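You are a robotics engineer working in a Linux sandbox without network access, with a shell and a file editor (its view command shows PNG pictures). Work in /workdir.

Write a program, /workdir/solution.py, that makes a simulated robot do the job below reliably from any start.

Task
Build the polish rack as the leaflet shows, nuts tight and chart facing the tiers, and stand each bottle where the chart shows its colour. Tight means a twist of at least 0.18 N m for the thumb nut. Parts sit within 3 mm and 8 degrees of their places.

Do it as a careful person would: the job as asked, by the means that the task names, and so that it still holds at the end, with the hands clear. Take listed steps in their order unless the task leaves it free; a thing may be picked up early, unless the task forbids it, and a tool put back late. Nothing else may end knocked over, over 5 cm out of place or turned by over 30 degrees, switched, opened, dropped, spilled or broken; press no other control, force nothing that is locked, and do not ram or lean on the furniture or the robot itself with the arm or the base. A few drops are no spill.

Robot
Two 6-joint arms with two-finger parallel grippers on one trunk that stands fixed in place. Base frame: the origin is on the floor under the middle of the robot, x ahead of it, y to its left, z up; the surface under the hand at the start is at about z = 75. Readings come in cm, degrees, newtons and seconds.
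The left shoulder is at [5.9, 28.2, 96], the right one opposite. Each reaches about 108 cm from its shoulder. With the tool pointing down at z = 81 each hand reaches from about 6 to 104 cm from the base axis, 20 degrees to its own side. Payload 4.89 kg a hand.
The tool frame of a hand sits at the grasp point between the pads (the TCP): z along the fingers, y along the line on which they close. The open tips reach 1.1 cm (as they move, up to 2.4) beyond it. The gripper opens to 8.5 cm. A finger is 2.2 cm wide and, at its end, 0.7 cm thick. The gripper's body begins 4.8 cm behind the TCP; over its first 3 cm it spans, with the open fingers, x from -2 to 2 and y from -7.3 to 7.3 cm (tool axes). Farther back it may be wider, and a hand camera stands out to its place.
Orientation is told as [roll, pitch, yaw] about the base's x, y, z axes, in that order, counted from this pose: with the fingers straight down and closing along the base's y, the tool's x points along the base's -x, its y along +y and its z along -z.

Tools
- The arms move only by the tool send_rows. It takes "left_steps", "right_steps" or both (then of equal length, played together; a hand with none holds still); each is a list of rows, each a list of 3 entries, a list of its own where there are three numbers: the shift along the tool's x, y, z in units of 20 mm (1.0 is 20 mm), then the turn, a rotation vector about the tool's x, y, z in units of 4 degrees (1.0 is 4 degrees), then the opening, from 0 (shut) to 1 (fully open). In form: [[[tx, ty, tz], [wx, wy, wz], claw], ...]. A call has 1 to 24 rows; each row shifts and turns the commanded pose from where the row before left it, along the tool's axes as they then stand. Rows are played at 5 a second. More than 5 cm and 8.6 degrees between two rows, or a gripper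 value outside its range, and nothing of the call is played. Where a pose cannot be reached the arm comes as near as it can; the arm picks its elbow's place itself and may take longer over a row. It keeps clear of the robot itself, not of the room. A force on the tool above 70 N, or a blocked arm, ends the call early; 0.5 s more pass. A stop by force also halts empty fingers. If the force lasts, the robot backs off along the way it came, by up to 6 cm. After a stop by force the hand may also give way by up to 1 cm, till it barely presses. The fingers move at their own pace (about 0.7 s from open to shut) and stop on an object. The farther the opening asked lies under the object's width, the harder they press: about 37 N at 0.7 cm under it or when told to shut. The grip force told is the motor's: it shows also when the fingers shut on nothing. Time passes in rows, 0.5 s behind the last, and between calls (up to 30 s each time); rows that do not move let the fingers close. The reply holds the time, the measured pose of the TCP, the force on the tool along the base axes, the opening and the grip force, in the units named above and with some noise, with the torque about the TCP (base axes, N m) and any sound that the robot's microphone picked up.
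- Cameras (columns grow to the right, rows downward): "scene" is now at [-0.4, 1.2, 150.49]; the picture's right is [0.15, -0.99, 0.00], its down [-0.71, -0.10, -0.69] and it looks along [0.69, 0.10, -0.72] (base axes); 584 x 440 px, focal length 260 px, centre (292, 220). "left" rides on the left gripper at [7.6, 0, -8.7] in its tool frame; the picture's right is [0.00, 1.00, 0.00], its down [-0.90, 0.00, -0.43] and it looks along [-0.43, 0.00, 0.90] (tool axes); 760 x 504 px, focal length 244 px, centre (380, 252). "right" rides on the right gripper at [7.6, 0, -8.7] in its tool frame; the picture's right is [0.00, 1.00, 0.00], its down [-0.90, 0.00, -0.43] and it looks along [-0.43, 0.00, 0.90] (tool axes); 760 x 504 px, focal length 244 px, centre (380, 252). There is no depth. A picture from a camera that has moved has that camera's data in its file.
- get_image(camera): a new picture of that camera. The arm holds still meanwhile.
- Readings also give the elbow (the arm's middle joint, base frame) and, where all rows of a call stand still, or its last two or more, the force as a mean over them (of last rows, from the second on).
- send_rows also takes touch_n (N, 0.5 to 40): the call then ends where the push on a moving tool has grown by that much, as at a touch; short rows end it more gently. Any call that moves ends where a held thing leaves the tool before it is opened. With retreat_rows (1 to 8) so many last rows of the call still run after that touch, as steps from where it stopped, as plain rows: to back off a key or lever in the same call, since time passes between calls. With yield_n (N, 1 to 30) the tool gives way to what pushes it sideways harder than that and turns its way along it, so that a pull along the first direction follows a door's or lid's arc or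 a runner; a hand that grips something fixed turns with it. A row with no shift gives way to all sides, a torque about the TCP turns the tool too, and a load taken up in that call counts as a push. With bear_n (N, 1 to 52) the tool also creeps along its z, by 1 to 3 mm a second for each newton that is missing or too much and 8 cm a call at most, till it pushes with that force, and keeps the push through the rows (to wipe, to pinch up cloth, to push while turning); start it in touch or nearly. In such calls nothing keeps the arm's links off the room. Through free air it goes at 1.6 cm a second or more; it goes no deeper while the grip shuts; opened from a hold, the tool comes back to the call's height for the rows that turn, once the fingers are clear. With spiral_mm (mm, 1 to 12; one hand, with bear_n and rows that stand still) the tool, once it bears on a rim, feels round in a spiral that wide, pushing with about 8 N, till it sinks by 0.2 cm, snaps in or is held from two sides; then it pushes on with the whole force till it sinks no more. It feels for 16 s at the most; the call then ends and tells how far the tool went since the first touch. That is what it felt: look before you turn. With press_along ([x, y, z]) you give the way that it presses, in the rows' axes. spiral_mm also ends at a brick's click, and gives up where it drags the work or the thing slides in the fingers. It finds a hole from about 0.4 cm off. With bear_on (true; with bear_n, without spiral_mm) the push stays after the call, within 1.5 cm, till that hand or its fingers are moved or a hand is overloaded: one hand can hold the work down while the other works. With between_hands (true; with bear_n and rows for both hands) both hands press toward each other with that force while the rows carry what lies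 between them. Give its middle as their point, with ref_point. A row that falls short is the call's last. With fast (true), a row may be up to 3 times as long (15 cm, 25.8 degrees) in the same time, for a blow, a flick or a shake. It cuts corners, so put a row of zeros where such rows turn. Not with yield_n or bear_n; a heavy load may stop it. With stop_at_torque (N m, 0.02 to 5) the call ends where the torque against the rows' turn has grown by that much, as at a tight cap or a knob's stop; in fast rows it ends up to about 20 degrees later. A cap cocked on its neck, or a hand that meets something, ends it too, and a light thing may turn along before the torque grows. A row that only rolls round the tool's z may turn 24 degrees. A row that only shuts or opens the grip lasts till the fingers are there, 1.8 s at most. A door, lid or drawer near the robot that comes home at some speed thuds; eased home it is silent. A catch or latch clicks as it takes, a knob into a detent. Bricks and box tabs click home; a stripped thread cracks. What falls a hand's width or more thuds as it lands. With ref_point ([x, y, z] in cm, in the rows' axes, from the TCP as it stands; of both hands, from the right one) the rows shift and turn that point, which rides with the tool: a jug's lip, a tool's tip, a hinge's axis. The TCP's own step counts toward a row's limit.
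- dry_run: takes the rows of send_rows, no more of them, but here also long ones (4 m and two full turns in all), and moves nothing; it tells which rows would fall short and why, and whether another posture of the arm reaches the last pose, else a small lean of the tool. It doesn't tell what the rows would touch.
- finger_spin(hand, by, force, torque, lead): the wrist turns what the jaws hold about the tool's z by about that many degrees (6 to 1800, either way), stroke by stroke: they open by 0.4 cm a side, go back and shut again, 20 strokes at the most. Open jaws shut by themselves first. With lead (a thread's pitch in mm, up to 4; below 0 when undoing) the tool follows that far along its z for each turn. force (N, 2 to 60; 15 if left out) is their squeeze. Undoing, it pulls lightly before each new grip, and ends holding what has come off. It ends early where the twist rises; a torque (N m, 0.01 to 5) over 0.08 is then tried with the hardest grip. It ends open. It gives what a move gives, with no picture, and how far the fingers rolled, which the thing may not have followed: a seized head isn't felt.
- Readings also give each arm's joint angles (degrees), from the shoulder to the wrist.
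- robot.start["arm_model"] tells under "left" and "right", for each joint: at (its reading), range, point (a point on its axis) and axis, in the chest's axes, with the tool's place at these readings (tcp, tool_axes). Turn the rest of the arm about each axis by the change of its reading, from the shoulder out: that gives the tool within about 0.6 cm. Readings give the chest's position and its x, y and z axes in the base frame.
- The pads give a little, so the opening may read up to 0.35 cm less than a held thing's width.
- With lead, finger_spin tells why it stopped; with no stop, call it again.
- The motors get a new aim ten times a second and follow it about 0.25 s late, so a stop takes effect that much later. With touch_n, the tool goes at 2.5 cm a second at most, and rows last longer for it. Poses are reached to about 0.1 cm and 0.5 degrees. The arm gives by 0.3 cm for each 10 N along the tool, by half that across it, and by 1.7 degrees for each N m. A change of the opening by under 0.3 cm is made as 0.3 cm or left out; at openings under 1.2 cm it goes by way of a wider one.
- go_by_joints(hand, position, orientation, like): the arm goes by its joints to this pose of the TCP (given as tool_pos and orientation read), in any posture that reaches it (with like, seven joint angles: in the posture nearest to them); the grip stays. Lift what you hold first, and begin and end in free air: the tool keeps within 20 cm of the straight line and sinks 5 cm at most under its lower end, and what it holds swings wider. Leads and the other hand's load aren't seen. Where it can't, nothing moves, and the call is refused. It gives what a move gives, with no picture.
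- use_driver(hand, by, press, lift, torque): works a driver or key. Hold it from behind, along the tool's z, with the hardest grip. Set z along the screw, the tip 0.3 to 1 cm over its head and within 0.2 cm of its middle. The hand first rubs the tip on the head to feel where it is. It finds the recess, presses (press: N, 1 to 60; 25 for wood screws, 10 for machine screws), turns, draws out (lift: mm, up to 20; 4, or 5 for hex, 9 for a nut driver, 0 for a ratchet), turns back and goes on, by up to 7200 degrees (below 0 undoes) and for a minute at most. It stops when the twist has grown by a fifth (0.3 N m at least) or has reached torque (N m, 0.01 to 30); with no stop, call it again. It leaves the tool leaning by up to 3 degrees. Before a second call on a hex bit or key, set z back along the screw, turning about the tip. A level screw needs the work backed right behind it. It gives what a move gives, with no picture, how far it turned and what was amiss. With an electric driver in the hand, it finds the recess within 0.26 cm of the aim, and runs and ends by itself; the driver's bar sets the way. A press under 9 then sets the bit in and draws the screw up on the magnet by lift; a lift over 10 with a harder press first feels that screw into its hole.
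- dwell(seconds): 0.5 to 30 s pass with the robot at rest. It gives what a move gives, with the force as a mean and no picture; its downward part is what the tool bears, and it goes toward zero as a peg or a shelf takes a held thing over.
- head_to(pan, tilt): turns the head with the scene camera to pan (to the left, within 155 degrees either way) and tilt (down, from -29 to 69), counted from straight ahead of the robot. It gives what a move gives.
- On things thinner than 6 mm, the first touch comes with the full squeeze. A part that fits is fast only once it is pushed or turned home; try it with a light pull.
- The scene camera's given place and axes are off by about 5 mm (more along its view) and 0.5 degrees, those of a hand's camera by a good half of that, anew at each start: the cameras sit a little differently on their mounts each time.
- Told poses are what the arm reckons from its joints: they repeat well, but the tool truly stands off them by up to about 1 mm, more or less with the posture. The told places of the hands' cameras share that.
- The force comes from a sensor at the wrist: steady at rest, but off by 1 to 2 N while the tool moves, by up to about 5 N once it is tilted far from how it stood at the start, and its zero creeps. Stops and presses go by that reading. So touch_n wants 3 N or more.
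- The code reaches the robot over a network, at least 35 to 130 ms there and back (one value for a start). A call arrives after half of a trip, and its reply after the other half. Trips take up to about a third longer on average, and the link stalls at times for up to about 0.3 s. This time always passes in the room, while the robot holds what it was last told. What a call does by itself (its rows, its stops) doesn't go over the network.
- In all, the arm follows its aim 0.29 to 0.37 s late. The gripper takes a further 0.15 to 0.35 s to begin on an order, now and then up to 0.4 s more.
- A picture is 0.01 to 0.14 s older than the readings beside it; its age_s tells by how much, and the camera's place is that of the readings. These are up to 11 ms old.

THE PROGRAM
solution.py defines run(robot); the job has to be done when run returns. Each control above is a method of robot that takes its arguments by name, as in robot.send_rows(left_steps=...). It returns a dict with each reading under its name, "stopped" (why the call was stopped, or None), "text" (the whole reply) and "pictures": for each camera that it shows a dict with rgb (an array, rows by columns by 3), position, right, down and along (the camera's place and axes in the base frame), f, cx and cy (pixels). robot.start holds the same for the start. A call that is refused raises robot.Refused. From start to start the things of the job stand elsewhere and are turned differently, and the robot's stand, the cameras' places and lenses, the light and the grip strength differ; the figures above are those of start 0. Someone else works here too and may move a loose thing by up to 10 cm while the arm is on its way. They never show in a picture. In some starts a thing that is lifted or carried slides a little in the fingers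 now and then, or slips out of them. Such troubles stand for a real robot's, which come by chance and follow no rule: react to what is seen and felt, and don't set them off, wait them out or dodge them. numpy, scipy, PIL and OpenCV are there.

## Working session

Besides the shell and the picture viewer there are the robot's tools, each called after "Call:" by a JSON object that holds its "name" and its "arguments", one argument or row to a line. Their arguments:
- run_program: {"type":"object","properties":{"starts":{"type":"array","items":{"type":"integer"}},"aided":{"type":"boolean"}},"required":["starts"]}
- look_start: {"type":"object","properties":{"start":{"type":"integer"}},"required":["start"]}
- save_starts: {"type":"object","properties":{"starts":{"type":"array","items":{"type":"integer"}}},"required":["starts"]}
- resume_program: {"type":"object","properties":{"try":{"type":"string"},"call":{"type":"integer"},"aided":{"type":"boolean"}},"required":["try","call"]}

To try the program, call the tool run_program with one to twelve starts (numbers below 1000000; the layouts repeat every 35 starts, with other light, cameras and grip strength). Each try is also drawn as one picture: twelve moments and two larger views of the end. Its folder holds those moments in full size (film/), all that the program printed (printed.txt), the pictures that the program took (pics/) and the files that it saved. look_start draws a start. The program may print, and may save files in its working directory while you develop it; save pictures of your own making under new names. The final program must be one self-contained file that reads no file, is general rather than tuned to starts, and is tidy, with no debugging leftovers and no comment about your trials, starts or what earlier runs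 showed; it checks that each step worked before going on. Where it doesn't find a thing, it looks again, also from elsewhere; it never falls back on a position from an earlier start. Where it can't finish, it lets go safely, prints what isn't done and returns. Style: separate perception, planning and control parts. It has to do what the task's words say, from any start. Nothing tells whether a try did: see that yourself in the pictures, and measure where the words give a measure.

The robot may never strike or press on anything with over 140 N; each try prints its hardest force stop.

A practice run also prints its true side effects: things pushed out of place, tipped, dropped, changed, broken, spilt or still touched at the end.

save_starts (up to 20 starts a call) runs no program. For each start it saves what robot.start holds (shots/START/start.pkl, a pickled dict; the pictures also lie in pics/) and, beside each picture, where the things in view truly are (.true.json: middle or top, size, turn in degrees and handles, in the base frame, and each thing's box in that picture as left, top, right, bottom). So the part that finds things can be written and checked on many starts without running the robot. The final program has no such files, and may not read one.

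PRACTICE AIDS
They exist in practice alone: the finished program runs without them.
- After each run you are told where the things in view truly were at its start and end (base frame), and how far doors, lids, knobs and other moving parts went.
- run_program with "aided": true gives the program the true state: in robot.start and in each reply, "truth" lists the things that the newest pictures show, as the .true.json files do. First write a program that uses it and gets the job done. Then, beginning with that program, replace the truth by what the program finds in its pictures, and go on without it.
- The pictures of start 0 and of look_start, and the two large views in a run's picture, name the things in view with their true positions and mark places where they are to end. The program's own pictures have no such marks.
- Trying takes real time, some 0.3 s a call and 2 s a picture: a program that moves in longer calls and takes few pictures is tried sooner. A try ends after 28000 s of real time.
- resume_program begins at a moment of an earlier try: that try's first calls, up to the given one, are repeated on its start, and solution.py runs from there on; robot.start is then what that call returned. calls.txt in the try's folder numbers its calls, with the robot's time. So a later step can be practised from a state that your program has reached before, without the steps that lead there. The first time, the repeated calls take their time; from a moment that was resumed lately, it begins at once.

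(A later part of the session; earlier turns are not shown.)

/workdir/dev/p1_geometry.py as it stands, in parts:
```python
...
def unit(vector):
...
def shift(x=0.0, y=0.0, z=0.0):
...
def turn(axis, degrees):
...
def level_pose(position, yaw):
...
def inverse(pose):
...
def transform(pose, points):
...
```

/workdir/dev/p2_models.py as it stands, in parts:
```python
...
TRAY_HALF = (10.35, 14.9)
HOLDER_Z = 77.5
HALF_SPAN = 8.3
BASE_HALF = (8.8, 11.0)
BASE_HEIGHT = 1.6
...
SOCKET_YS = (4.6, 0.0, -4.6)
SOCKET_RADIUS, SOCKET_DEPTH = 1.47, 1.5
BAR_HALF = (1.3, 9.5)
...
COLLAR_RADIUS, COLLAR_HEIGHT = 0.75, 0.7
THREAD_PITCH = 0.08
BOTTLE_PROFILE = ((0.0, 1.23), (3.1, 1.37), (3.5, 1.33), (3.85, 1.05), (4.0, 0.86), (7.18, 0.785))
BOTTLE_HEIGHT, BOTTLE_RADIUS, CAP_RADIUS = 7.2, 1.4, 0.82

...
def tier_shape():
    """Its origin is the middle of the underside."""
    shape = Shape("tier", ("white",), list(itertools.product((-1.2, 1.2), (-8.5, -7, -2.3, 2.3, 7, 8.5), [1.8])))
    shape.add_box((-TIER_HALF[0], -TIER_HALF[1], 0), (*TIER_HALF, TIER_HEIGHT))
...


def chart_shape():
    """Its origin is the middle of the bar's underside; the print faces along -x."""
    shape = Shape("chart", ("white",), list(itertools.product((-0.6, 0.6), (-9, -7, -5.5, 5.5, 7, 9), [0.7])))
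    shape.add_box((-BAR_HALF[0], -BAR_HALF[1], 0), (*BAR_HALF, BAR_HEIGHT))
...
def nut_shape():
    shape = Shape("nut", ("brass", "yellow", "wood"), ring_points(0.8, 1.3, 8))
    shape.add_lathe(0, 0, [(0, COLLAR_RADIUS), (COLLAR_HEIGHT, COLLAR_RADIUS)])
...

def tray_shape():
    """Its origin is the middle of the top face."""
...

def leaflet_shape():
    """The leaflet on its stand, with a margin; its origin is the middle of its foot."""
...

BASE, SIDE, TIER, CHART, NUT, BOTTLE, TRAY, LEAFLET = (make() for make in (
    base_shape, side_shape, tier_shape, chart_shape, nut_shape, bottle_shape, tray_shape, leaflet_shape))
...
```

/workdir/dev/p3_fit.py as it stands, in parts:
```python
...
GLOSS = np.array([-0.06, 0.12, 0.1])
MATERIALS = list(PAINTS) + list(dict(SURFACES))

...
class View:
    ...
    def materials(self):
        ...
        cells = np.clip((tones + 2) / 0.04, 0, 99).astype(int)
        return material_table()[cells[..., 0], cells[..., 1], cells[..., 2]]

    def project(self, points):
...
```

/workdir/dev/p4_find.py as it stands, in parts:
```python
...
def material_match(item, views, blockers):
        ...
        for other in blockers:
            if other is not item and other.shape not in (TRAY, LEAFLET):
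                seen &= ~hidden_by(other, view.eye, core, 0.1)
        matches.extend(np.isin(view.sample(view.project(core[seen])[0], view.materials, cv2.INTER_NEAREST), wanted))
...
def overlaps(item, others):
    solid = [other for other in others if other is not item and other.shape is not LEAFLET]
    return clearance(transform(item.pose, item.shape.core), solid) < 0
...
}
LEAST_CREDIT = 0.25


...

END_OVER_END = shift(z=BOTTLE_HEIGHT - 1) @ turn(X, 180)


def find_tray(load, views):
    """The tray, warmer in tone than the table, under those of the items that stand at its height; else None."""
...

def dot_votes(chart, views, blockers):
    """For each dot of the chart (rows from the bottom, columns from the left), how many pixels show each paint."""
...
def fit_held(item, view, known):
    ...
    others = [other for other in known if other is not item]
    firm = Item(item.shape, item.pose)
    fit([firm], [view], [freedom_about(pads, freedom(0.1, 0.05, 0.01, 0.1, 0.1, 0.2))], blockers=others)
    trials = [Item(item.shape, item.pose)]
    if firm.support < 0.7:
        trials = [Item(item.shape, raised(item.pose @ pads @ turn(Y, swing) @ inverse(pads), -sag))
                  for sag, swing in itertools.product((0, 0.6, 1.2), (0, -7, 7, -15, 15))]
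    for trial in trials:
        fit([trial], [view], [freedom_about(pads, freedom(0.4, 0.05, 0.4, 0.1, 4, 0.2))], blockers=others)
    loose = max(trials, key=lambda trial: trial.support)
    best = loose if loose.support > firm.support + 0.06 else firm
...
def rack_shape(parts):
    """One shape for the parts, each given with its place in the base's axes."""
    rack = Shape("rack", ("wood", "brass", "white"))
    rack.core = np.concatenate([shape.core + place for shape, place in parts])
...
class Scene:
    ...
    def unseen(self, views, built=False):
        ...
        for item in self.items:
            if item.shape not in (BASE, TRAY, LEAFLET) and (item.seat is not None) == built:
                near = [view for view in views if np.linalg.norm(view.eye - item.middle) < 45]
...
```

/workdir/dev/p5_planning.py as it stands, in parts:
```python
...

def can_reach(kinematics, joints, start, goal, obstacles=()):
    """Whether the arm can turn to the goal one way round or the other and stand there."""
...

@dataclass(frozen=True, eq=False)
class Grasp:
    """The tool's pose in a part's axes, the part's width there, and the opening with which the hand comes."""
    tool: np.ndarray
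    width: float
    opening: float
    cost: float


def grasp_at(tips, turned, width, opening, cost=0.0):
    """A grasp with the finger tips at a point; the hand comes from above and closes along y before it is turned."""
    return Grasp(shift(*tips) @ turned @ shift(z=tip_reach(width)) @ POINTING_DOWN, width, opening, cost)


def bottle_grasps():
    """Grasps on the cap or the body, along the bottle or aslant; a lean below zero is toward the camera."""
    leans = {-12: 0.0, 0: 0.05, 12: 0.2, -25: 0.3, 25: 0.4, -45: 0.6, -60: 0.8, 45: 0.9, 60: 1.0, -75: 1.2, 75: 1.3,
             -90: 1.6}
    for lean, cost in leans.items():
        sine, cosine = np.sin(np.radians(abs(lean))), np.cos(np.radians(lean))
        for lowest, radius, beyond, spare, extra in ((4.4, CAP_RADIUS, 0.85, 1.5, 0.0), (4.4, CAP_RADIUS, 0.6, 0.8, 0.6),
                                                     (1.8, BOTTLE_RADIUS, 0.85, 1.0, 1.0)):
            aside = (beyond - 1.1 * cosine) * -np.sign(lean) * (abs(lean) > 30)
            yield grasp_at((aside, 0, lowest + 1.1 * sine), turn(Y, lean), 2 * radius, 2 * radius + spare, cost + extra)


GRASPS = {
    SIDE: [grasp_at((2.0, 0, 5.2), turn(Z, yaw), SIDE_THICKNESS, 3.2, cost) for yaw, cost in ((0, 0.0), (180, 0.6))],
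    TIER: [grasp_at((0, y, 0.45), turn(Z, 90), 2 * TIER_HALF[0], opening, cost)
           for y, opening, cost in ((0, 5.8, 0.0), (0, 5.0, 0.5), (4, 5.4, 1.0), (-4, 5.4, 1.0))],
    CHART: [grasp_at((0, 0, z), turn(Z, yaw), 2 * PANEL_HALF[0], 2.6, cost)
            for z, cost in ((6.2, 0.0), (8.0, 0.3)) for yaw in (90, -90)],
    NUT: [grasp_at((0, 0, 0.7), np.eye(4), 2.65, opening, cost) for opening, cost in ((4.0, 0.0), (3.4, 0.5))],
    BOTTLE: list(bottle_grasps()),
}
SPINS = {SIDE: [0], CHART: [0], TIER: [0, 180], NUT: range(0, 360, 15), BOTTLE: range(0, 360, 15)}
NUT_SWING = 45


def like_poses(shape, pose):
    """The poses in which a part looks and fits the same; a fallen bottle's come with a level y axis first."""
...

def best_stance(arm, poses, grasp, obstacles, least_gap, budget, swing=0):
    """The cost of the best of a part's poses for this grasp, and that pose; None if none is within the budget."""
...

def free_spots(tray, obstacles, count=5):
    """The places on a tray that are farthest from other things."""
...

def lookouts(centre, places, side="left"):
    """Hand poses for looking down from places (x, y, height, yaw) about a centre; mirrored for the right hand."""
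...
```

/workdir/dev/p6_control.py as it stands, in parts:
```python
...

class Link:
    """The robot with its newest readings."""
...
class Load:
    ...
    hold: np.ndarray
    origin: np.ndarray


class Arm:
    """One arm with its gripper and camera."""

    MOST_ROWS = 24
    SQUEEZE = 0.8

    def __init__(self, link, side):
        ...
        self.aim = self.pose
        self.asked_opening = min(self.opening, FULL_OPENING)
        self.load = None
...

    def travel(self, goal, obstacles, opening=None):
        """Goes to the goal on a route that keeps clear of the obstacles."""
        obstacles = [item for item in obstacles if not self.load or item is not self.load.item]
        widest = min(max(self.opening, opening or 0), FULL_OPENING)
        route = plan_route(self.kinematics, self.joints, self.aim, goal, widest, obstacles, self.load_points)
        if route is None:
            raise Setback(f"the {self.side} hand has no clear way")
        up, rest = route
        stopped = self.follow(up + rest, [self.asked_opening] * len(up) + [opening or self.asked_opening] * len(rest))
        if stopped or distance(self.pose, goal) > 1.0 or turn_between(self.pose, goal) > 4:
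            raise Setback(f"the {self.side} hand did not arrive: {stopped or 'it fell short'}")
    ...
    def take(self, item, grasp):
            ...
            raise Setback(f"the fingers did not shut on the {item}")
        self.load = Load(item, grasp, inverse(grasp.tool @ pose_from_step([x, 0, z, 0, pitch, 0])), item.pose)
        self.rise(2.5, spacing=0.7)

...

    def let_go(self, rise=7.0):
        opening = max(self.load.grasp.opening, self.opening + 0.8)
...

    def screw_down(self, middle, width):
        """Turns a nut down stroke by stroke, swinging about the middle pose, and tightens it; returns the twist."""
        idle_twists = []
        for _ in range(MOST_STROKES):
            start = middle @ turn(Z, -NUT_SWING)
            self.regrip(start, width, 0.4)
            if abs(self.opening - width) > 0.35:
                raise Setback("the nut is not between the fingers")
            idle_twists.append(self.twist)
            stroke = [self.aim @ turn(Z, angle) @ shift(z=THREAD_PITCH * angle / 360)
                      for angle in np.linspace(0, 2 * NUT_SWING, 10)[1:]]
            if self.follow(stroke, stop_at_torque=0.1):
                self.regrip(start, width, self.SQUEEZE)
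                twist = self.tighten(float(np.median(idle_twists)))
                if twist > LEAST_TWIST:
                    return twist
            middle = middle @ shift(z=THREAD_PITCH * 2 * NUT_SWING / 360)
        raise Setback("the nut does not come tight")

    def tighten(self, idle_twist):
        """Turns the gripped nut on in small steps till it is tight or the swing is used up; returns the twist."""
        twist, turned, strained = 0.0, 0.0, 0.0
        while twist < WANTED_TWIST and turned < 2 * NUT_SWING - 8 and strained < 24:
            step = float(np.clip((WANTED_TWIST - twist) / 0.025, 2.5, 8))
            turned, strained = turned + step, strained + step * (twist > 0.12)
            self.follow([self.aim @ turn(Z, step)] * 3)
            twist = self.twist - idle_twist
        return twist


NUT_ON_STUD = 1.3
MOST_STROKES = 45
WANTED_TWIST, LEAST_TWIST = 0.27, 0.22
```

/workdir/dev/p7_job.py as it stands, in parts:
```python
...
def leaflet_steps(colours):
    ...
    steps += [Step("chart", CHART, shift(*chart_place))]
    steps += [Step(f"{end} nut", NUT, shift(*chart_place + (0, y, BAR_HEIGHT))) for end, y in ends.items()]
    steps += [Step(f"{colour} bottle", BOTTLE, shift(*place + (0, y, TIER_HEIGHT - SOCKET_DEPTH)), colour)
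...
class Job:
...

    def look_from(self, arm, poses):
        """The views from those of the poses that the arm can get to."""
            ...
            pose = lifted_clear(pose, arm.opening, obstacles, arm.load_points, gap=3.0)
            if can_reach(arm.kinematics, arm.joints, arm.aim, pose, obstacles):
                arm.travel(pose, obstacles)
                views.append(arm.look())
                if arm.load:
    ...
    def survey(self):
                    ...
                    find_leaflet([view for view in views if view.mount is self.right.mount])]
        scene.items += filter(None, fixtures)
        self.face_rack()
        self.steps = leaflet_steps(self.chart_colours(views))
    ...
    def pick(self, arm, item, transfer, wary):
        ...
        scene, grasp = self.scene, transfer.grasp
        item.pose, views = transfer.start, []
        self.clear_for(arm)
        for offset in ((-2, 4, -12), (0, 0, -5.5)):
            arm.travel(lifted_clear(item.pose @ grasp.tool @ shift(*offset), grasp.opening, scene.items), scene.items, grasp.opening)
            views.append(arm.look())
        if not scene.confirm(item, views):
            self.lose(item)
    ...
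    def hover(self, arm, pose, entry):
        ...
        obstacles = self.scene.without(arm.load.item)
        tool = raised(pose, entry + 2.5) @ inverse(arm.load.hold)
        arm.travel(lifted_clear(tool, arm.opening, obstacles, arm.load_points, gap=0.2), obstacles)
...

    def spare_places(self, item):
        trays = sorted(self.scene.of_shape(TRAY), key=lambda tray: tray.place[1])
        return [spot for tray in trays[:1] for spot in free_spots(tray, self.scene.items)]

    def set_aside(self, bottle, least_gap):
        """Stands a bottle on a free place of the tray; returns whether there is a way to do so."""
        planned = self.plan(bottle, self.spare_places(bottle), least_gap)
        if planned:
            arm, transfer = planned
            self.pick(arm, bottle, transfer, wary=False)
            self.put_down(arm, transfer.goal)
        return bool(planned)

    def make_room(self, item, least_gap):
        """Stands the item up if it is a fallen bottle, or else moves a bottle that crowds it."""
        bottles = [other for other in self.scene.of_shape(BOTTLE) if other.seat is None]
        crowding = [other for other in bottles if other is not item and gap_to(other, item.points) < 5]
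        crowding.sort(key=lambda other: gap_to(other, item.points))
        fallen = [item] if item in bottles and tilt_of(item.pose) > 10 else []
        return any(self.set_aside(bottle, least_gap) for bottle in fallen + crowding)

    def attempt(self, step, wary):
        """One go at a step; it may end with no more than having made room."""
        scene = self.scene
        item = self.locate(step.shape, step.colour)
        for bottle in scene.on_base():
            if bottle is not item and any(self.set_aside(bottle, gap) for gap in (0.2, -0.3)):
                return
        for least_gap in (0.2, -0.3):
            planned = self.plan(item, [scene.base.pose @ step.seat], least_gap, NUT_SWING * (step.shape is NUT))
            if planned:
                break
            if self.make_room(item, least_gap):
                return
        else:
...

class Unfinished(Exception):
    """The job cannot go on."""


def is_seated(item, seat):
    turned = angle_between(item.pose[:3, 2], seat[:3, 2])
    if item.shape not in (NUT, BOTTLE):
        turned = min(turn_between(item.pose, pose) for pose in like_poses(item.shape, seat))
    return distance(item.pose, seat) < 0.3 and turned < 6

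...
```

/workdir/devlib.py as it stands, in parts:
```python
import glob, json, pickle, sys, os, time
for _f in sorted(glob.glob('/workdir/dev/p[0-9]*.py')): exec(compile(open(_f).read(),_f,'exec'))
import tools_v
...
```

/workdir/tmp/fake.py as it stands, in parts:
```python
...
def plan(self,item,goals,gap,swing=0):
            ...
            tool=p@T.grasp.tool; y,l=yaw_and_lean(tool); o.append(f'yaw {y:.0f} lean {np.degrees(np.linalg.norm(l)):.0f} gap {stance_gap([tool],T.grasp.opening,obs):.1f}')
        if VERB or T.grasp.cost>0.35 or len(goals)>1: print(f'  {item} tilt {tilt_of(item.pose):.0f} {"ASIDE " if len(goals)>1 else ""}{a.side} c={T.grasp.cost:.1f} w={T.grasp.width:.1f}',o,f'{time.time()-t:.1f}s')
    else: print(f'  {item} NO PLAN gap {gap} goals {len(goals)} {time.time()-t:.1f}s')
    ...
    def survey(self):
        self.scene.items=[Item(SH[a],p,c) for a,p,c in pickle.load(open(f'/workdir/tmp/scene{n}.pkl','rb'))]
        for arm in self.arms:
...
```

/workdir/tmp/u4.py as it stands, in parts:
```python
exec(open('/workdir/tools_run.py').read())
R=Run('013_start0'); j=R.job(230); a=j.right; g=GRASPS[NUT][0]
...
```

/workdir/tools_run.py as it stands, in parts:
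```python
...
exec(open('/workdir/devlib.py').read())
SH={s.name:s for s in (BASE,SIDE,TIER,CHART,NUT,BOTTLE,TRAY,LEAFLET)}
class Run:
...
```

View /workdir/tmp/a.png

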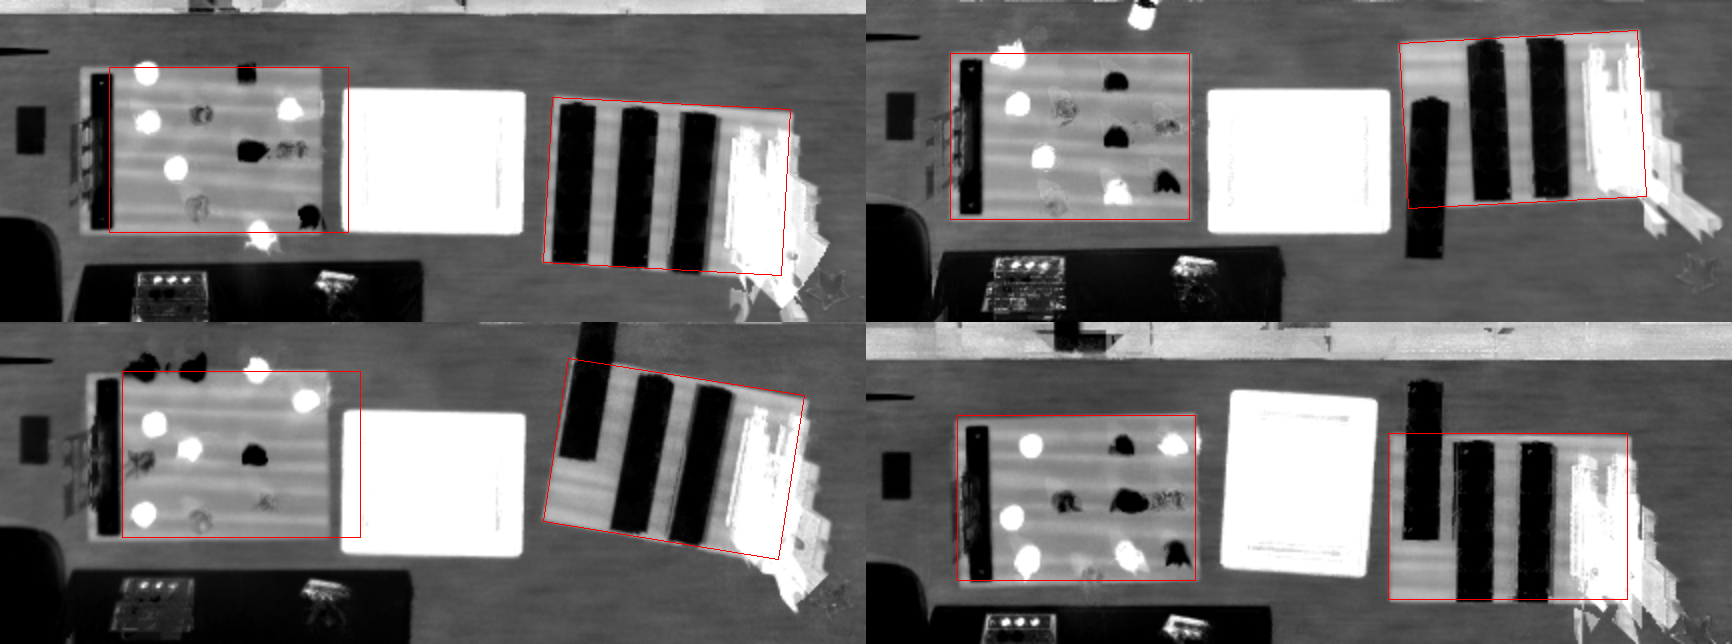

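```bash
cd /workdir && git init -q 2>/dev/null; cp -r dev /tmp/dev_013; python3 - <<'EOF'
import re
def sub(path, old, new, count=1):
    p='/workdir/dev/'+path; s=open(p).read()
    assert s.count(old)>=1, (path, old)
    assert count!=1 or s.count(old)==1, (path, old, s.count(old))
    open(p,'w').write(s.replace(old,new))
def between(path, start, end, new):
    p='/workdir/dev/'+path; s=open(p).read()
    a=s.index(start); b=s.index(end,a) if end else len(s)
    open(p,'w').write(s[:a]+new+s[b:])
open('/workdir/tools_edit.py','w').write('''
def sub(path, old, new, count=1):
    p='/workdir/dev/'+path; s=open(p).read()
    assert s.count(old)>=1, (path, old)
    assert count!=1 or s.count(old)==1, (path, old, s.count(old))
    open(p,'w').write(s.replace(old,new))
def between(path, start, end, new):
    p='/workdir/dev/'+path; s=open(p).read()
    assert s.count(start)==1,(path,start,s.count(start))
    a=s.index(start); b=s.index(end,a+1) if end else len(s)
    open(p,'w').write(s[:a]+new+s[b:])
''')
M='p2_models.py'
sub(M,'SOCKET_RADIUS, SOCKET_DEPTH = 1.47, 1.5','SOCKET_RADIUS, SOCKET_DEPTH = 1.47, 1.4')
sub(M,'HOLDER_Z = 77.5\n','HOLDER_Z = 77.5\nHOLDER_HALF = (6.8, 1.3)\n')
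sub(M,'THREAD_PITCH = 0.08\n','THREAD_PITCH = 0.08\nNUT_ON_STUD = 1.3\n')
sub(M,'Shape("tier", ("white",),','Shape("tier", ("white", "glare"),')
sub(M,'Shape("chart", ("white",),','Shape("chart", ("white", "glare"),')
sub(M,'Shape("nut", ("brass", "yellow", "wood"),','Shape("nut", ("brass", "yellow", "wood", "glare"),')
between(M,'def tray_shape','def leaflet_shape','''def block_shape(name, half, height):
    """A plain block; its origin is the middle of the top face."""
    shape = Shape(name)
    shape.add_box((-half[0], -half[1], -height), (*half, 0))
    return shape


''')
between(M,'BASE, SIDE, TIER, CHART, NUT, BOTTLE, TRAY, LEAFLET =','FULL_OPENING','''BASE, SIDE, TIER, CHART = base_shape(), side_shape(), tier_shape(), chart_shape()
NUT, BOTTLE = nut_shape(), bottle_shape()
FIXTURES = TRAY, HOLDER, LEAFLET = (
    block_shape("tray", TRAY_HALF, TRAY_Z - TABLE_Z), block_shape("holder", HOLDER_HALF, HOLDER_Z - TRAY_Z), leaflet_shape())

''')
F='p3_fit.py'
sub(F,'MATERIALS = list(PAINTS) + list(dict(SURFACES))','MATERIALS = [*PAINTS, *dict(SURFACES), "glare"]')
sub(F,'''        return material_table()[cells[..., 0], cells[..., 1], cells[..., 2]]
''','''        numbers = material_table()[cells[..., 0], cells[..., 1], cells[..., 2]]
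        numbers[(self.rgb[..., :2].min(axis=-1) > 243) & (self.rgb[..., 2] > 150)] = MATERIALS.index("glare")
        return numbers
''')
P='p4_find.py'
sub(P,'other.shape not in (TRAY, LEAFLET):\n                seen','other.shape not in FIXTURES:\n                seen')
sub(P,'if other is not item and other.shape is not LEAFLET]','if other is not item and other.shape not in (HOLDER, LEAFLET)]')
sub(P,'item.shape not in (BASE, TRAY, LEAFLET) and','item.shape not in (BASE, *FIXTURES) and')
sub(P,'Shape("rack", ("wood", "brass", "white"))','Shape("rack", ("wood", "brass", "white", "glare"))')
sub(P,'END_OVER_END = shift(z=BOTTLE_HEIGHT - 1) @ turn(X, 180)\n\n\n','')
sub(P,'LEAST_CREDIT = 0.25\n','END_OVER_END = shift(z=BOTTLE_HEIGHT - 1) @ turn(X, 180)\nLEAST_CREDIT = 0.25\n')
between(P,'def find_tray','def dot_votes','''def warmth_map(views, area):
    """How much warmer in tone than the table most views show each place at the height of the trays."""
    points, layers = area.points(TRAY_Z), []
    for view in views:
        tones = tone_of(view.sample(view.project(points)[0], view.log_rgb)) - view.mount.table_tone
        hidden = ~view.shows(points) | (np.linalg.norm(points - view.eye, axis=-1) > 55)
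        layers.append(np.ma.array(tones[..., 0] - tones[..., 1], mask=hidden))
    return np.ma.median(np.ma.array(layers), axis=0).filled(np.nan)


def find_tray(load, views):
    """The tray under those of the items that stand at its height; None if there is none."""
    marks = [item.middle for item in load if abs(lowest_z(item) - TRAY_Z) < 0.3]
    if not marks:
        return None
    area, reach, leeway = Area(np.mean(marks, axis=0), 30, 30, step=0.3), 62, 38
    warmth = warmth_map(views, area)
    evidence = np.select([np.abs(warmth) < 0.05, (warmth > 0.07) & (warmth < 0.3)], [-1, 1]).astype(np.float32)
    first = len(area.xs) // 2 - leeway
    best_score, best = 0.3 * 4 * np.prod(TRAY_HALF) / area.step ** 2, None
    for yaw in range(0, 180, 2):
        corners = transform(turn(Z, yaw), rectangle(*TRAY_HALF, 0))[:, 1::-1] / area.step + reach
        outline = cv2.fillConvexPoly(np.zeros((2 * reach + 1,) * 2, np.float32), corners.round().astype(np.int32), 1)
        scores = cv2.filter2D(evidence, -1, outline)[first:-first, first:-first]
        if scores.max() > best_score:
            row, column = np.add(np.unravel_index(scores.argmax(), scores.shape), first)
            best_score, best = scores.max(), Item(TRAY, level_pose((area.xs[row], area.ys[column], TRAY_Z), yaw))
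    return best


def holders_of(sides):
    """The holders in which these sides stand."""
    return [Item(HOLDER, side.pose) for side in sides if abs(side.place[2] - HOLDER_Z) < 0.3 and tilt_of(side.pose) < 8]


''')
sub(P,'''    firm = Item(item.shape, item.pose)
''','''    firm = Item(item.shape, item.pose)
    if item.shape is BOTTLE:
        trials = [Item(BOTTLE, item.pose @ shift(z=-sag)) for sag in (0, 0.6, 1.2)]
        for trial in trials:
            fit([trial], [view], [freedom(0.001, 0.001, 0.3, 0.01, 0.01, 0.01)], blockers=others)
        best = max(trials, key=lambda trial: trial.support + 0.06 * (trial is trials[0]))
        item.pose, item.support = best.pose if distance(best.pose, item.pose) > 0.25 else item.pose, best.support
        return
''')

L='p5_planning.py'
between(L,'def can_reach','@dataclass(frozen=True','''def joints_at(kinematics, joints, start, goal, obstacles):
    """The joint angles at the goal, if the arm can turn there one way round or the other and stand there; else None."""
    for long_way in (False, True):
        end = joints_after(kinematics, joints, line_between(start, goal, long_way))
        if end is not None:
            return joints_after(kinematics, end, [goal], obstacles)
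    return None


@dataclass
class Route:
    """A way up, the rest of the way, and the joint angles at its end."""
    up: list
    onward: list
    joints: np.ndarray


def plan_hop(kinematics, joints, start, goal, opening, obstacles, load):
    """The lowest route up, across and down that keeps clear of the obstacles; None if there is none."""
    short = np.linalg.norm((place_of(goal) - place_of(start))[:2]) < 10 and turn_between(start, goal) < 30
    at_ends = min(2.0, *(hand_clearance([pose], opening, obstacles, load) - 0.2 for pose in (start, goal)))
    lower, higher = sorted((start[2, 3], goal[2, 3]))
    for height in (lower, *np.arange(lower + 3, higher, 3), *np.arange(higher, higher + 30, 2.0)):
        margin = 2.5 if not short else at_ends if height == lower else max(at_ends, 1.0)
        over_start, over_goal = (raised(pose, max(0.0, height - pose[2, 3])) for pose in (start, goal))
        up = [*line_between(start, over_start), over_start] if distance(start, over_start) > 0.01 else []
        down = [over_goal, *line_between(over_goal, goal)] if distance(goal, over_goal) > 0.01 else []
        for long_way in (False,) if short else (False, True):
            swept = swept_points(line_between(over_start, over_goal, long_way, spacing=1.5, turning=6.0), opening, load)
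            if swept[:, 2].min() < (TABLE_Z + margin if short else CARRY_Z) or clearance(swept, obstacles) < margin:
                break
            onward = line_between(over_start, over_goal, long_way, spacing=3.0 if short else 4.0) + down
            end = joints_after(kinematics, joints, up + onward, obstacles)
            if end is not None:
                return Route(up, onward, end)
            if joints_after(kinematics, joints, [start, *up]) is None:
                return None
    return None


def plan_route(kinematics, joints, start, goal, opening, obstacles, load=None):
    """A clear route; near the end of the arm's reach it may lead by gates nearer to the shoulder. None if there is none."""
    def gates(pose):
        ways = unit((kinematics.points[0] - place_of(pose)) * (1, 1, 0)), -X
        poses = [shift(*9 * way) @ pose for way in ways]
        return [[]] + [[gate] for gate in poses if hand_clearance([gate], opening, obstacles, load) > 0.5]

    for leaving, arriving in sorted(itertools.product(gates(start), gates(goal)), key=lambda pair: len(sum(pair, []))):
        route = None
        for first, second in itertools.pairwise([start, *leaving, *arriving, goal]):
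            hop = plan_hop(kinematics, route.joints if route else joints, first, second, opening, obstacles, load)
            route = hop if None in (hop, route) else Route(route.up, [*route.onward, first, *hop.up, *hop.onward], hop.joints)
            if route is None:
                break
        else:
            return route
    return None


''')
sub(L,'''    CHART: [grasp_at((0, 0, z), turn(Z, yaw), 2 * PANEL_HALF[0], 2.6, cost)
            for z, cost in ((6.2, 0.0), (8.0, 0.3)) for yaw in (90, -90)],''','''    CHART: [grasp_at((0, -2 * np.sin(np.radians(lean)), 6.2 + abs(lean) / 50), turn(X, -lean) @ turn(Z, yaw),
                     2 * PANEL_HALF[0], 2.6, abs(lean) / 25)
            for lean in (0, 20, -20, 35, -35) for yaw in (90, -90)],''')
sub(L,'''NUT_SWING = 45
''','''NUT_SWING = 45
LIFT, HOVER = 2.5, 4.0
''')
between(L,'def best_stance','def free_spots','''@dataclass
class Stance:
    """A part's pose as the hand takes or places it, the cost of that, and the arm's joint angles just above."""
    pose: np.ndarray
    cost: float
    joints: np.ndarray


def best_stance(arm, poses, grasp, obstacles, least_gap, budget, swing=0):
    """The best of a part's poses for this grasp; None if none is within the budget."""
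    rated = []
    for pose in poses:
        tool = pose @ grasp.tool
        yaw, lean = yaw_and_lean(tool)
        rated.append((0.8 * (lean @ lean) + abs(yaw) / 600 + 3 * abs(tool[2, 1]), pose))
    best = None
    for cost, pose in sorted(rated, key=lambda entry: entry[0]):
        if cost >= budget or angle_between((pose @ grasp.tool)[:3, 2], -Z) > 68:
            continue
        tools = [pose @ turn(Z, angle) @ grasp.tool for angle in np.linspace(-swing, swing, swing // 9 + 1)]
        gap = stance_gap(tools, grasp.opening, obstacles)
        cost += 3 * np.exp(-2 * gap)
        if gap < least_gap or cost >= budget:
            continue
        joints = joints_at(arm.kinematics, arm.joints, arm.aim, raised(tools[-1], HOVER + 1.5), obstacles)
        if joints is not None and joints_after(arm.kinematics, joints, line_between(tools[-1], tools[0]), obstacles) is not None:
            best, budget = Stance(pose, cost, joints), cost - 0.05
    return best


@dataclass
class Transfer:
    """How a part is taken from one pose to another."""
    grasp: Grasp
    start: np.ndarray
    goal: np.ndarray


def plan_transfer(arm, item, goals, obstacles, least_gap, swing=0):
    """The best way for the arm to bring the item to one of the goals; None if there is none."""
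    starts = like_poses(item.shape, item.pose)
    goals = [pose for goal in goals for pose in like_poses(item.shape, goal)]
    choices, budget = [], 14.0
    for grasp in sorted(GRASPS[item.shape], key=lambda grasp: grasp.cost):
        taking = best_stance(arm, starts, grasp, obstacles, least_gap, budget - grasp.cost)
        placing = taking and best_stance(arm, goals, grasp, obstacles, least_gap, budget - grasp.cost - taking.cost, swing)
        if placing:
            choices.append((grasp.cost + taking.cost + placing.cost, grasp, taking, placing))
            budget = min(budget, choices[-1][0] + 0.5)
    for _, grasp, taking, placing in sorted(choices, key=lambda choice: choice[0])[:3]:
        lifted, hovering = raised(taking.pose, LIFT), raised(placing.pose @ turn(Z, swing), HOVER + 0.5)
        load = transform(inverse(grasp.tool), surface_points(item.shape))
        if plan_route(arm.kinematics, taking.joints, lifted @ grasp.tool, hovering @ grasp.tool, grasp.width, obstacles, load):
            return Transfer(grasp, taking.pose, placing.pose)
    return None


''')
between(L,'def free_spots','def lookouts','''def free_spots(shape, tray, obstacles, count=4):
    """The poses on a tray in which a part stands farthest from other things."""
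    solid = [item for item in obstacles if item.shape is not TRAY]
    points = surface_points(shape)[::3]
    spots = []
    for x, y in itertools.product(*(np.arange(2.5 - half, half - 2.4, 1.5) for half in TRAY_HALF)):
        for yaw in (0,) if shape in (NUT, BOTTLE) else (0, 90, 180, 270):
            on_tray = level_pose((x, y, 0), yaw)
            if (np.abs(transform(on_tray, points)[:, :2]) < np.add(TRAY_HALF, 1.5)).all():
                spots.append((clearance(transform(tray.pose @ on_tray, points), solid, enough=6.0), tray.pose @ on_tray))
    chosen = []
    for room, spot in sorted(spots, key=lambda entry: -entry[0] + 0.02 * distance(entry[1], shift())):
        if room > 1.2 and all(distance(spot, other) > 5 or turn_between(spot, other) > 45 for other in chosen):
            chosen.append(spot)
    return chosen[:count if shape in (NUT, BOTTLE) else 2 * count]


''')

C='p6_control.py'
sub(C,'''        up, rest = route
        stopped = self.follow(up + rest, [self.asked_opening] * len(up) + [opening or self.asked_opening] * len(rest))
''','''        openings = [self.asked_opening] * len(route.up) + [opening or self.asked_opening] * len(route.onward)
        stopped = self.follow(route.up + route.onward, openings)
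''')
sub(C,'''    origin: np.ndarray

''','''    origin: np.ndarray
    first_view: View

''')
sub(C,'''pitch, 0])), item.pose)
        self.rise(2.5, spacing=0.7)''','''pitch, 0])), item.pose, self.look())
        self.rise(LIFT, spacing=0.7)''')
sub(C,'def let_go(self, rise=7.0):','def let_go(self, rise=HOVER + 1.5):')
between(C,'    def screw_down',None,'''    def screw_down(self, middle, width):
        """Turns a nut down stroke by stroke, swinging about the middle pose, and tightens it; returns the twist."""
        idle_twists, twists = [], []
        for _ in range(self.MOST_STROKES):
            start = middle @ turn(Z, -NUT_SWING)
            self.regrip(start, width, 0.4)
            if abs(self.opening - width) > 0.35:
                raise Setback("the nut is not between the fingers")
            idle_twists.append(self.twist)
            stroke = [self.aim @ turn(Z, angle) @ shift(z=THREAD_PITCH * angle / 360)
                      for angle in np.linspace(0, 2 * NUT_SWING, 10)[1:]]
            if not self.follow(stroke, stop_at_torque=0.1):
                middle = middle @ shift(z=THREAD_PITCH * 2 * NUT_SWING / 360)
                continue
            self.regrip(start, width, width)
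            twists.append(self.tighten(float(np.median(idle_twists))))
            if max(twists) >= WANTED_TWIST or max(twists) >= LEAST_TWIST and len(twists) > 1:
                return max(twists)
        raise Setback("the nut does not come tight")

    def tighten(self, idle_twist):
        """Turns the gripped nut on in small steps till it is tight or the swing is used up; returns the most twist felt."""
        twists, turned = [0.0], 0.0
        while max(twists) < WANTED_TWIST and turned < 2 * NUT_SWING - 6:
            step = 3.0 if twists[-1] > 0.08 else 5.0
            turned += step
            self.follow([self.aim @ turn(Z, step)] * 2)
            twists.append(self.twist - idle_twist)
        return max(twists)


''')
sub(C,'''class Link:''','''class Unfinished(Exception):
    """The job cannot go on."""


# Twists in N m. A weak grip slips on the nut before the wanted twist; then the least one has to be felt.
WANTED_TWIST, LEAST_TWIST = 0.27, 0.215


class Link:''')
sub(C,'    MOST_ROWS = 24\n','    MOST_ROWS = 24\n    MOST_STROKES = 40\n')

J='p7_job.py'
sub(J,'''class Unfinished(Exception):
    """The job cannot go on."""


''','')
sub(J,'''(0, y, BAR_HEIGHT))) for end, y in ends.items()]''','''(0, y, BAR_HEIGHT))) for end, y in reversed(ends.items())]''')
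sub(J,'def look_from(self, arm, poses):','def look_from(self, arm, poses, opening=None):')
sub(J,'''            if can_reach(arm.kinematics, arm.joints, arm.aim, pose, obstacles):
                arm.travel(pose, obstacles)
''','''            if arm.route_to(pose, obstacles, opening):
                arm.travel(pose, obstacles, opening)
''')
sub(C,'''    def travel(self, goal, obstacles, opening=None):
        """Goes to the goal on a route that keeps clear of the obstacles."""
        obstacles = [item for item in obstacles if not self.load or item is not self.load.item]
        widest = min(max(self.opening, opening or 0), FULL_OPENING)
        route = plan_route(self.kinematics, self.joints, self.aim, goal, widest, obstacles, self.load_points)
''','''    def route_to(self, goal, obstacles, opening=None):
        obstacles = [item for item in obstacles if not self.load or item is not self.load.item]
        widest = min(max(self.opening, opening or 0), FULL_OPENING)
        if joints_at(self.kinematics, self.joints, self.aim, goal, obstacles) is None:
            return None
        return plan_route(self.kinematics, self.joints, self.aim, goal, widest, obstacles, self.load_points)

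    def travel(self, goal, obstacles, opening=None):
        """Goes to the goal on a route that keeps clear of the obstacles."""
        route = self.route_to(goal, obstacles, opening)
''')
sub(J,'''        scene.items += filter(None, fixtures)
''','''        scene.items += [*filter(None, fixtures), *holders_of(scene.of_shape(SIDE))]
''')
sub(J,'''        item.pose, views = transfer.start, []
        self.clear_for(arm)
        for offset in ((-2, 4, -12), (0, 0, -5.5)):
            arm.travel(lifted_clear(item.pose @ grasp.tool @ shift(*offset), grasp.opening, scene.items), scene.items, grasp.opening)
            views.append(arm.look())
''','''        item.pose = transfer.start
        self.clear_for(arm)
        views = self.look_from(arm, [item.pose @ grasp.tool @ shift(-2, 4, -12)], grasp.opening)
        near = lifted_clear(item.pose @ grasp.tool @ shift(z=-5.5), grasp.opening, scene.items)
        arm.travel(near, scene.items, grasp.opening)
        views.append(arm.look())
''')
sub(J,'tool = raised(pose, entry + 2.5) @ inverse(arm.load.hold)','tool = raised(pose, max(HOVER, entry + 2.3)) @ inverse(arm.load.hold)')
between(J,'    def spare_places','    def attempt','''    def spare_places(self, item):
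        """Free places on the trays, the nearest tray first."""
        trays = sorted(self.scene.of_shape(TRAY), key=lambda tray: distance(tray.pose, item.pose))
        others = self.scene.items if item.shape is BOTTLE else self.scene.without(item)
        return [spot for tray in trays if item.shape is not SIDE for spot in free_spots(item.shape, tray, others)]

    def set_aside(self, item, spots, least_gap):
        """Stands the item on one of the spots; returns whether there is a way to do so."""
        planned = self.plan(item, spots, least_gap)
        if planned:
            arm, transfer = planned
            self.pick(arm, item, transfer, wary=False)
            self.put_down(arm, transfer.goal)
        return bool(planned)

    def hand_on(self, item, goal, least_gap, swing):
        """Stands the item on a spot from which it can be brought to the goal; returns whether there is a way to do so."""
        spots = self.spare_places(item)
        if not self.plan(item, spots, least_gap):
            return False
        obstacles = self.scene.without(item)
        return any(self.set_aside(item, [spot], least_gap) for spot in spots
                   if any(plan_transfer(arm, Item(item.shape, spot), [goal], obstacles, 0.2, swing) for arm in self.arms))

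    def make_room(self, item, least_gap):
        """Moves a bottle that crowds the item; returns whether there is one that can be moved."""
        gaps = {other: gap_to(other, item.points) for other in self.scene.without(item)
                if other.shape is BOTTLE and other.seat is None}
        return any(self.set_aside(bottle, self.spare_places(bottle), least_gap)
                   for bottle in sorted(gaps, key=gaps.get) if gaps[bottle] < 5)

''')
sub(J,'''any(self.set_aside(bottle, gap) for gap in (0.2, -0.3)):
                return
        for least_gap in (0.2, -0.3):
            planned = self.plan(item, [scene.base.pose @ step.seat], least_gap, NUT_SWING * (step.shape is NUT))
            if planned:
                break
            if self.make_room(item, least_gap):
''','''any(self.set_aside(bottle, self.spare_places(bottle), gap) for gap in (0.2, -0.3)):
                return
        goal, swing = scene.base.pose @ step.seat, NUT_SWING * (step.shape is NUT)
        for least_gap in (0.2, -0.3):
            planned = self.plan(item, [goal], least_gap, swing)
            if planned:
                break
            if self.hand_on(item, goal, least_gap, swing) or self.make_room(item, least_gap):
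''')
EOF
./build.sh && python3 -c "import sys; print(sys.version)" && sed -i 's/SH={s.name:s for s in (BASE,SIDE,TIER,CHART,NUT,BOTTLE,TRAY,LEAFLET)}/SH={s.name:s for s in (BASE,SIDE,TIER,CHART,NUT,BOTTLE,*FIXTURES)}/' tools_run.py tmp/fake.py && cat > tmp/u5.py <<'EOF'
exec(open('/workdir/tools_run.py').read())
def rep(name,items,V):
    t=time.time(); ch=[i for i in items if i.shape is CHART][0]; sd=[i for i in items if i.shape is SIDE]; sd=max(sd,key=lambda s:s.place[1])
    tr=[find_tray([i for i in items if i.shape is sh],V) for sh in (TIER,BOTTLE)]
    print(name,[t and (transform(inverse(r.pose),t.place)[:2].round(1).tolist(),round(yaw_of(t.pose)-yaw_of(r.pose))%180) for t,r in zip(tr,(sd,ch))],f'{time.time()-t:.1f}s')
    return tr
for n in (0,2,4,5):
    R=Run(f'013_start{n}'); j=R.job(32); V=[R.view(c,j) for c in R.pics() if c<=R.states[0]['call']]
    rep(n,j.scene.items,V)
for n in SURV:
    V,M=survey_views(n); balance_colours(V,Area((62,6),14,45))
    rep(n,[Item(SH[a],p,c) for a,p,c in pickle.load(open(f'/workdir/tmp/scene{n}.pkl','rb'))],V)
EOF
python3 tmp/u5.py; rm -rf /workdir/.git
```

```text
2232 solution.py
3.13.15 (main, Aug  5 2026, 12:25:43) [GCC 15.3.0]
0 [([0.0, -13.2], 0), ([-12.2, 0.0], 90)] 0.6s
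2 [([-0.0, -13.2], 179), ([-12.1, 0.1], 90)] 0.6s
4 [([-0.0, -13.1], 1), ([-12.3, 0.2], 89)] 0.6s
5 [([-0.0, -13.2], 1), ([-12.3, 0.1], 90)] 0.6s
1 [None, None] 0.6s
3 [([-0.1, -13.0], 0), ([-11.9, 0.1], 90)] 0.6s
10 [([-11.7, -6.5], 91), ([-16.3, -10.2], 0)] 0.6s
11 [None, None] 0.6s
14 [([-10.7, -5.6], 59), ([-11.9, -0.5], 90)] 0.6s
17 [([-10.0, -14.7], 132), ([-8.8, -10.5], 174)] 0.6s
22 [None, None] 0.6s
29 [None, ([-12.2, 0.2], 90)] 0.6s
31 [None, None] 0.6s
32 [([-10.2, -5.2], 110), None] 0.6s
```

```bash
cd /workdir && cat > tmp/u6.py <<'EOF'
exec(open('/workdir/tools_run.py').read())
ims=[]
for n in SURV:
    V,M=survey_views(n); items=[Item(SH[a],p,c) for a,p,c in pickle.load(open(f'/workdir/tmp/scene{n}.pkl','rb'))]
    b=items[0].place; balance_colours(V,Area(b+3*X,16,50))
    w=warmth_map(V,Area(b,22,56,0.3)); h,e=np.histogram(w[np.isfinite(w)],np.arange(-0.2,0.4,0.02))
    print(n,[m.table_tone.round(2).tolist() for m in M.values()],' '.join(f'{x*100//h.sum()}' for x in h))
    ims.append(cv2.cvtColor(np.clip(100+np.nan_to_num(w)*500,0,255).astype(np.uint8),cv2.COLOR_GRAY2BGR))
sheet(ims,4)
EOF
python3 tmp/u6.py
```

```text
1 [[0.09000000357627869, -0.20000000298023224, 5.199999809265137], [0.11999999731779099, -0.1899999976158142, 5.159999847412109]] 3 1 1 0 0 0 4 21 14 3 1 1 1 2 4 4 4 3 3 5 3 1 0 0 0 0 1 1 2 2
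3 [[0.07000000029802322, -0.18000000715255737, 5.090000152587891], [0.11999999731779099, -0.1899999976158142, 5.179999828338623]] 4 1 2 1 0 0 2 17 18 7 2 1 1 1 4 4 4 2 3 4 2 0 0 0 0 0 0 1 1 2
10 [[0.12999999523162842, -0.28999999165534973, 5.170000076293945], [0.11999999731779099, -0.28999999165534973, 5.190000057220459]] 2 1 0 0 0 0 2 18 14 4 1 1 1 2 4 3 3 2 4 7 6 3 1 0 0 0 1 1 2 1
11 [[0.05999999865889549, -0.2199999988079071, 5.190000057220459], [0.09000000357627869, -0.20999999344348907, 5.099999904632568]] 6 2 1 0 0 0 0 8 28 9 2 1 1 1 4 4 3 2 1 2 2 2 1 0 0 0 0 1 2 2
14 [[0.10999999940395355, -0.20999999344348907, 5.199999809265137], [0.10999999940395355, -0.20999999344348907, 5.25]] 7 5 1 0 0 0 0 2 19 15 8 2 1 1 1 3 4 3 2 1 2 2 1 0 0 0 0 1 1 2
17 [[0.11999999731779099, -0.23999999463558197, 5.320000171661377], [0.11999999731779099, -0.23000000417232513, 5.179999828338623]] 4 3 1 1 0 0 0 10 22 9 3 1 1 1 3 4 3 2 1 2 4 3 1 1 0 0 0 1 1 2
22 [[0.15000000596046448, -0.27000001072883606, 5.139999866485596], [0.18000000715255737, -0.2800000011920929, 5.320000171661377]] 4 1 0 0 0 0 1 10 20 13 2 1 1 1 4 4 4 2 2 3 3 2 0 0 0 0 0 1 1 2
29 [[0.09000000357627869, -0.17000000178813934, 5.090000152587891], [0.05999999865889549, -0.15000000596046448, 5.090000152587891]] 6 2 1 1 0 1 2 15 15 10 5 2 1 1 3 5 3 2 1 2 2 1 0 0 0 0 0 1 1 2
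31 [[0.05999999865889549, -0.1599999964237213, 5.159999847412109], [0.05999999865889549, -0.14000000059604645, 5.230000019073486]] 5 5 1 1 0 0 0 7 23 11 4 1 1 1 2 4 3 2 1 2 3 2 1 0 0 0 0 1 1 1
32 [[0.07999999821186066, -0.2199999988079071, 5.25], [0.07999999821186066, -0.20000000298023224, 5.239999771118164]] 7 6 1 0 0 0 0 2 25 17 5 2 0 0 1 4 3 3 1 1 1 1 0 0 0 0 0 1 1 1
```

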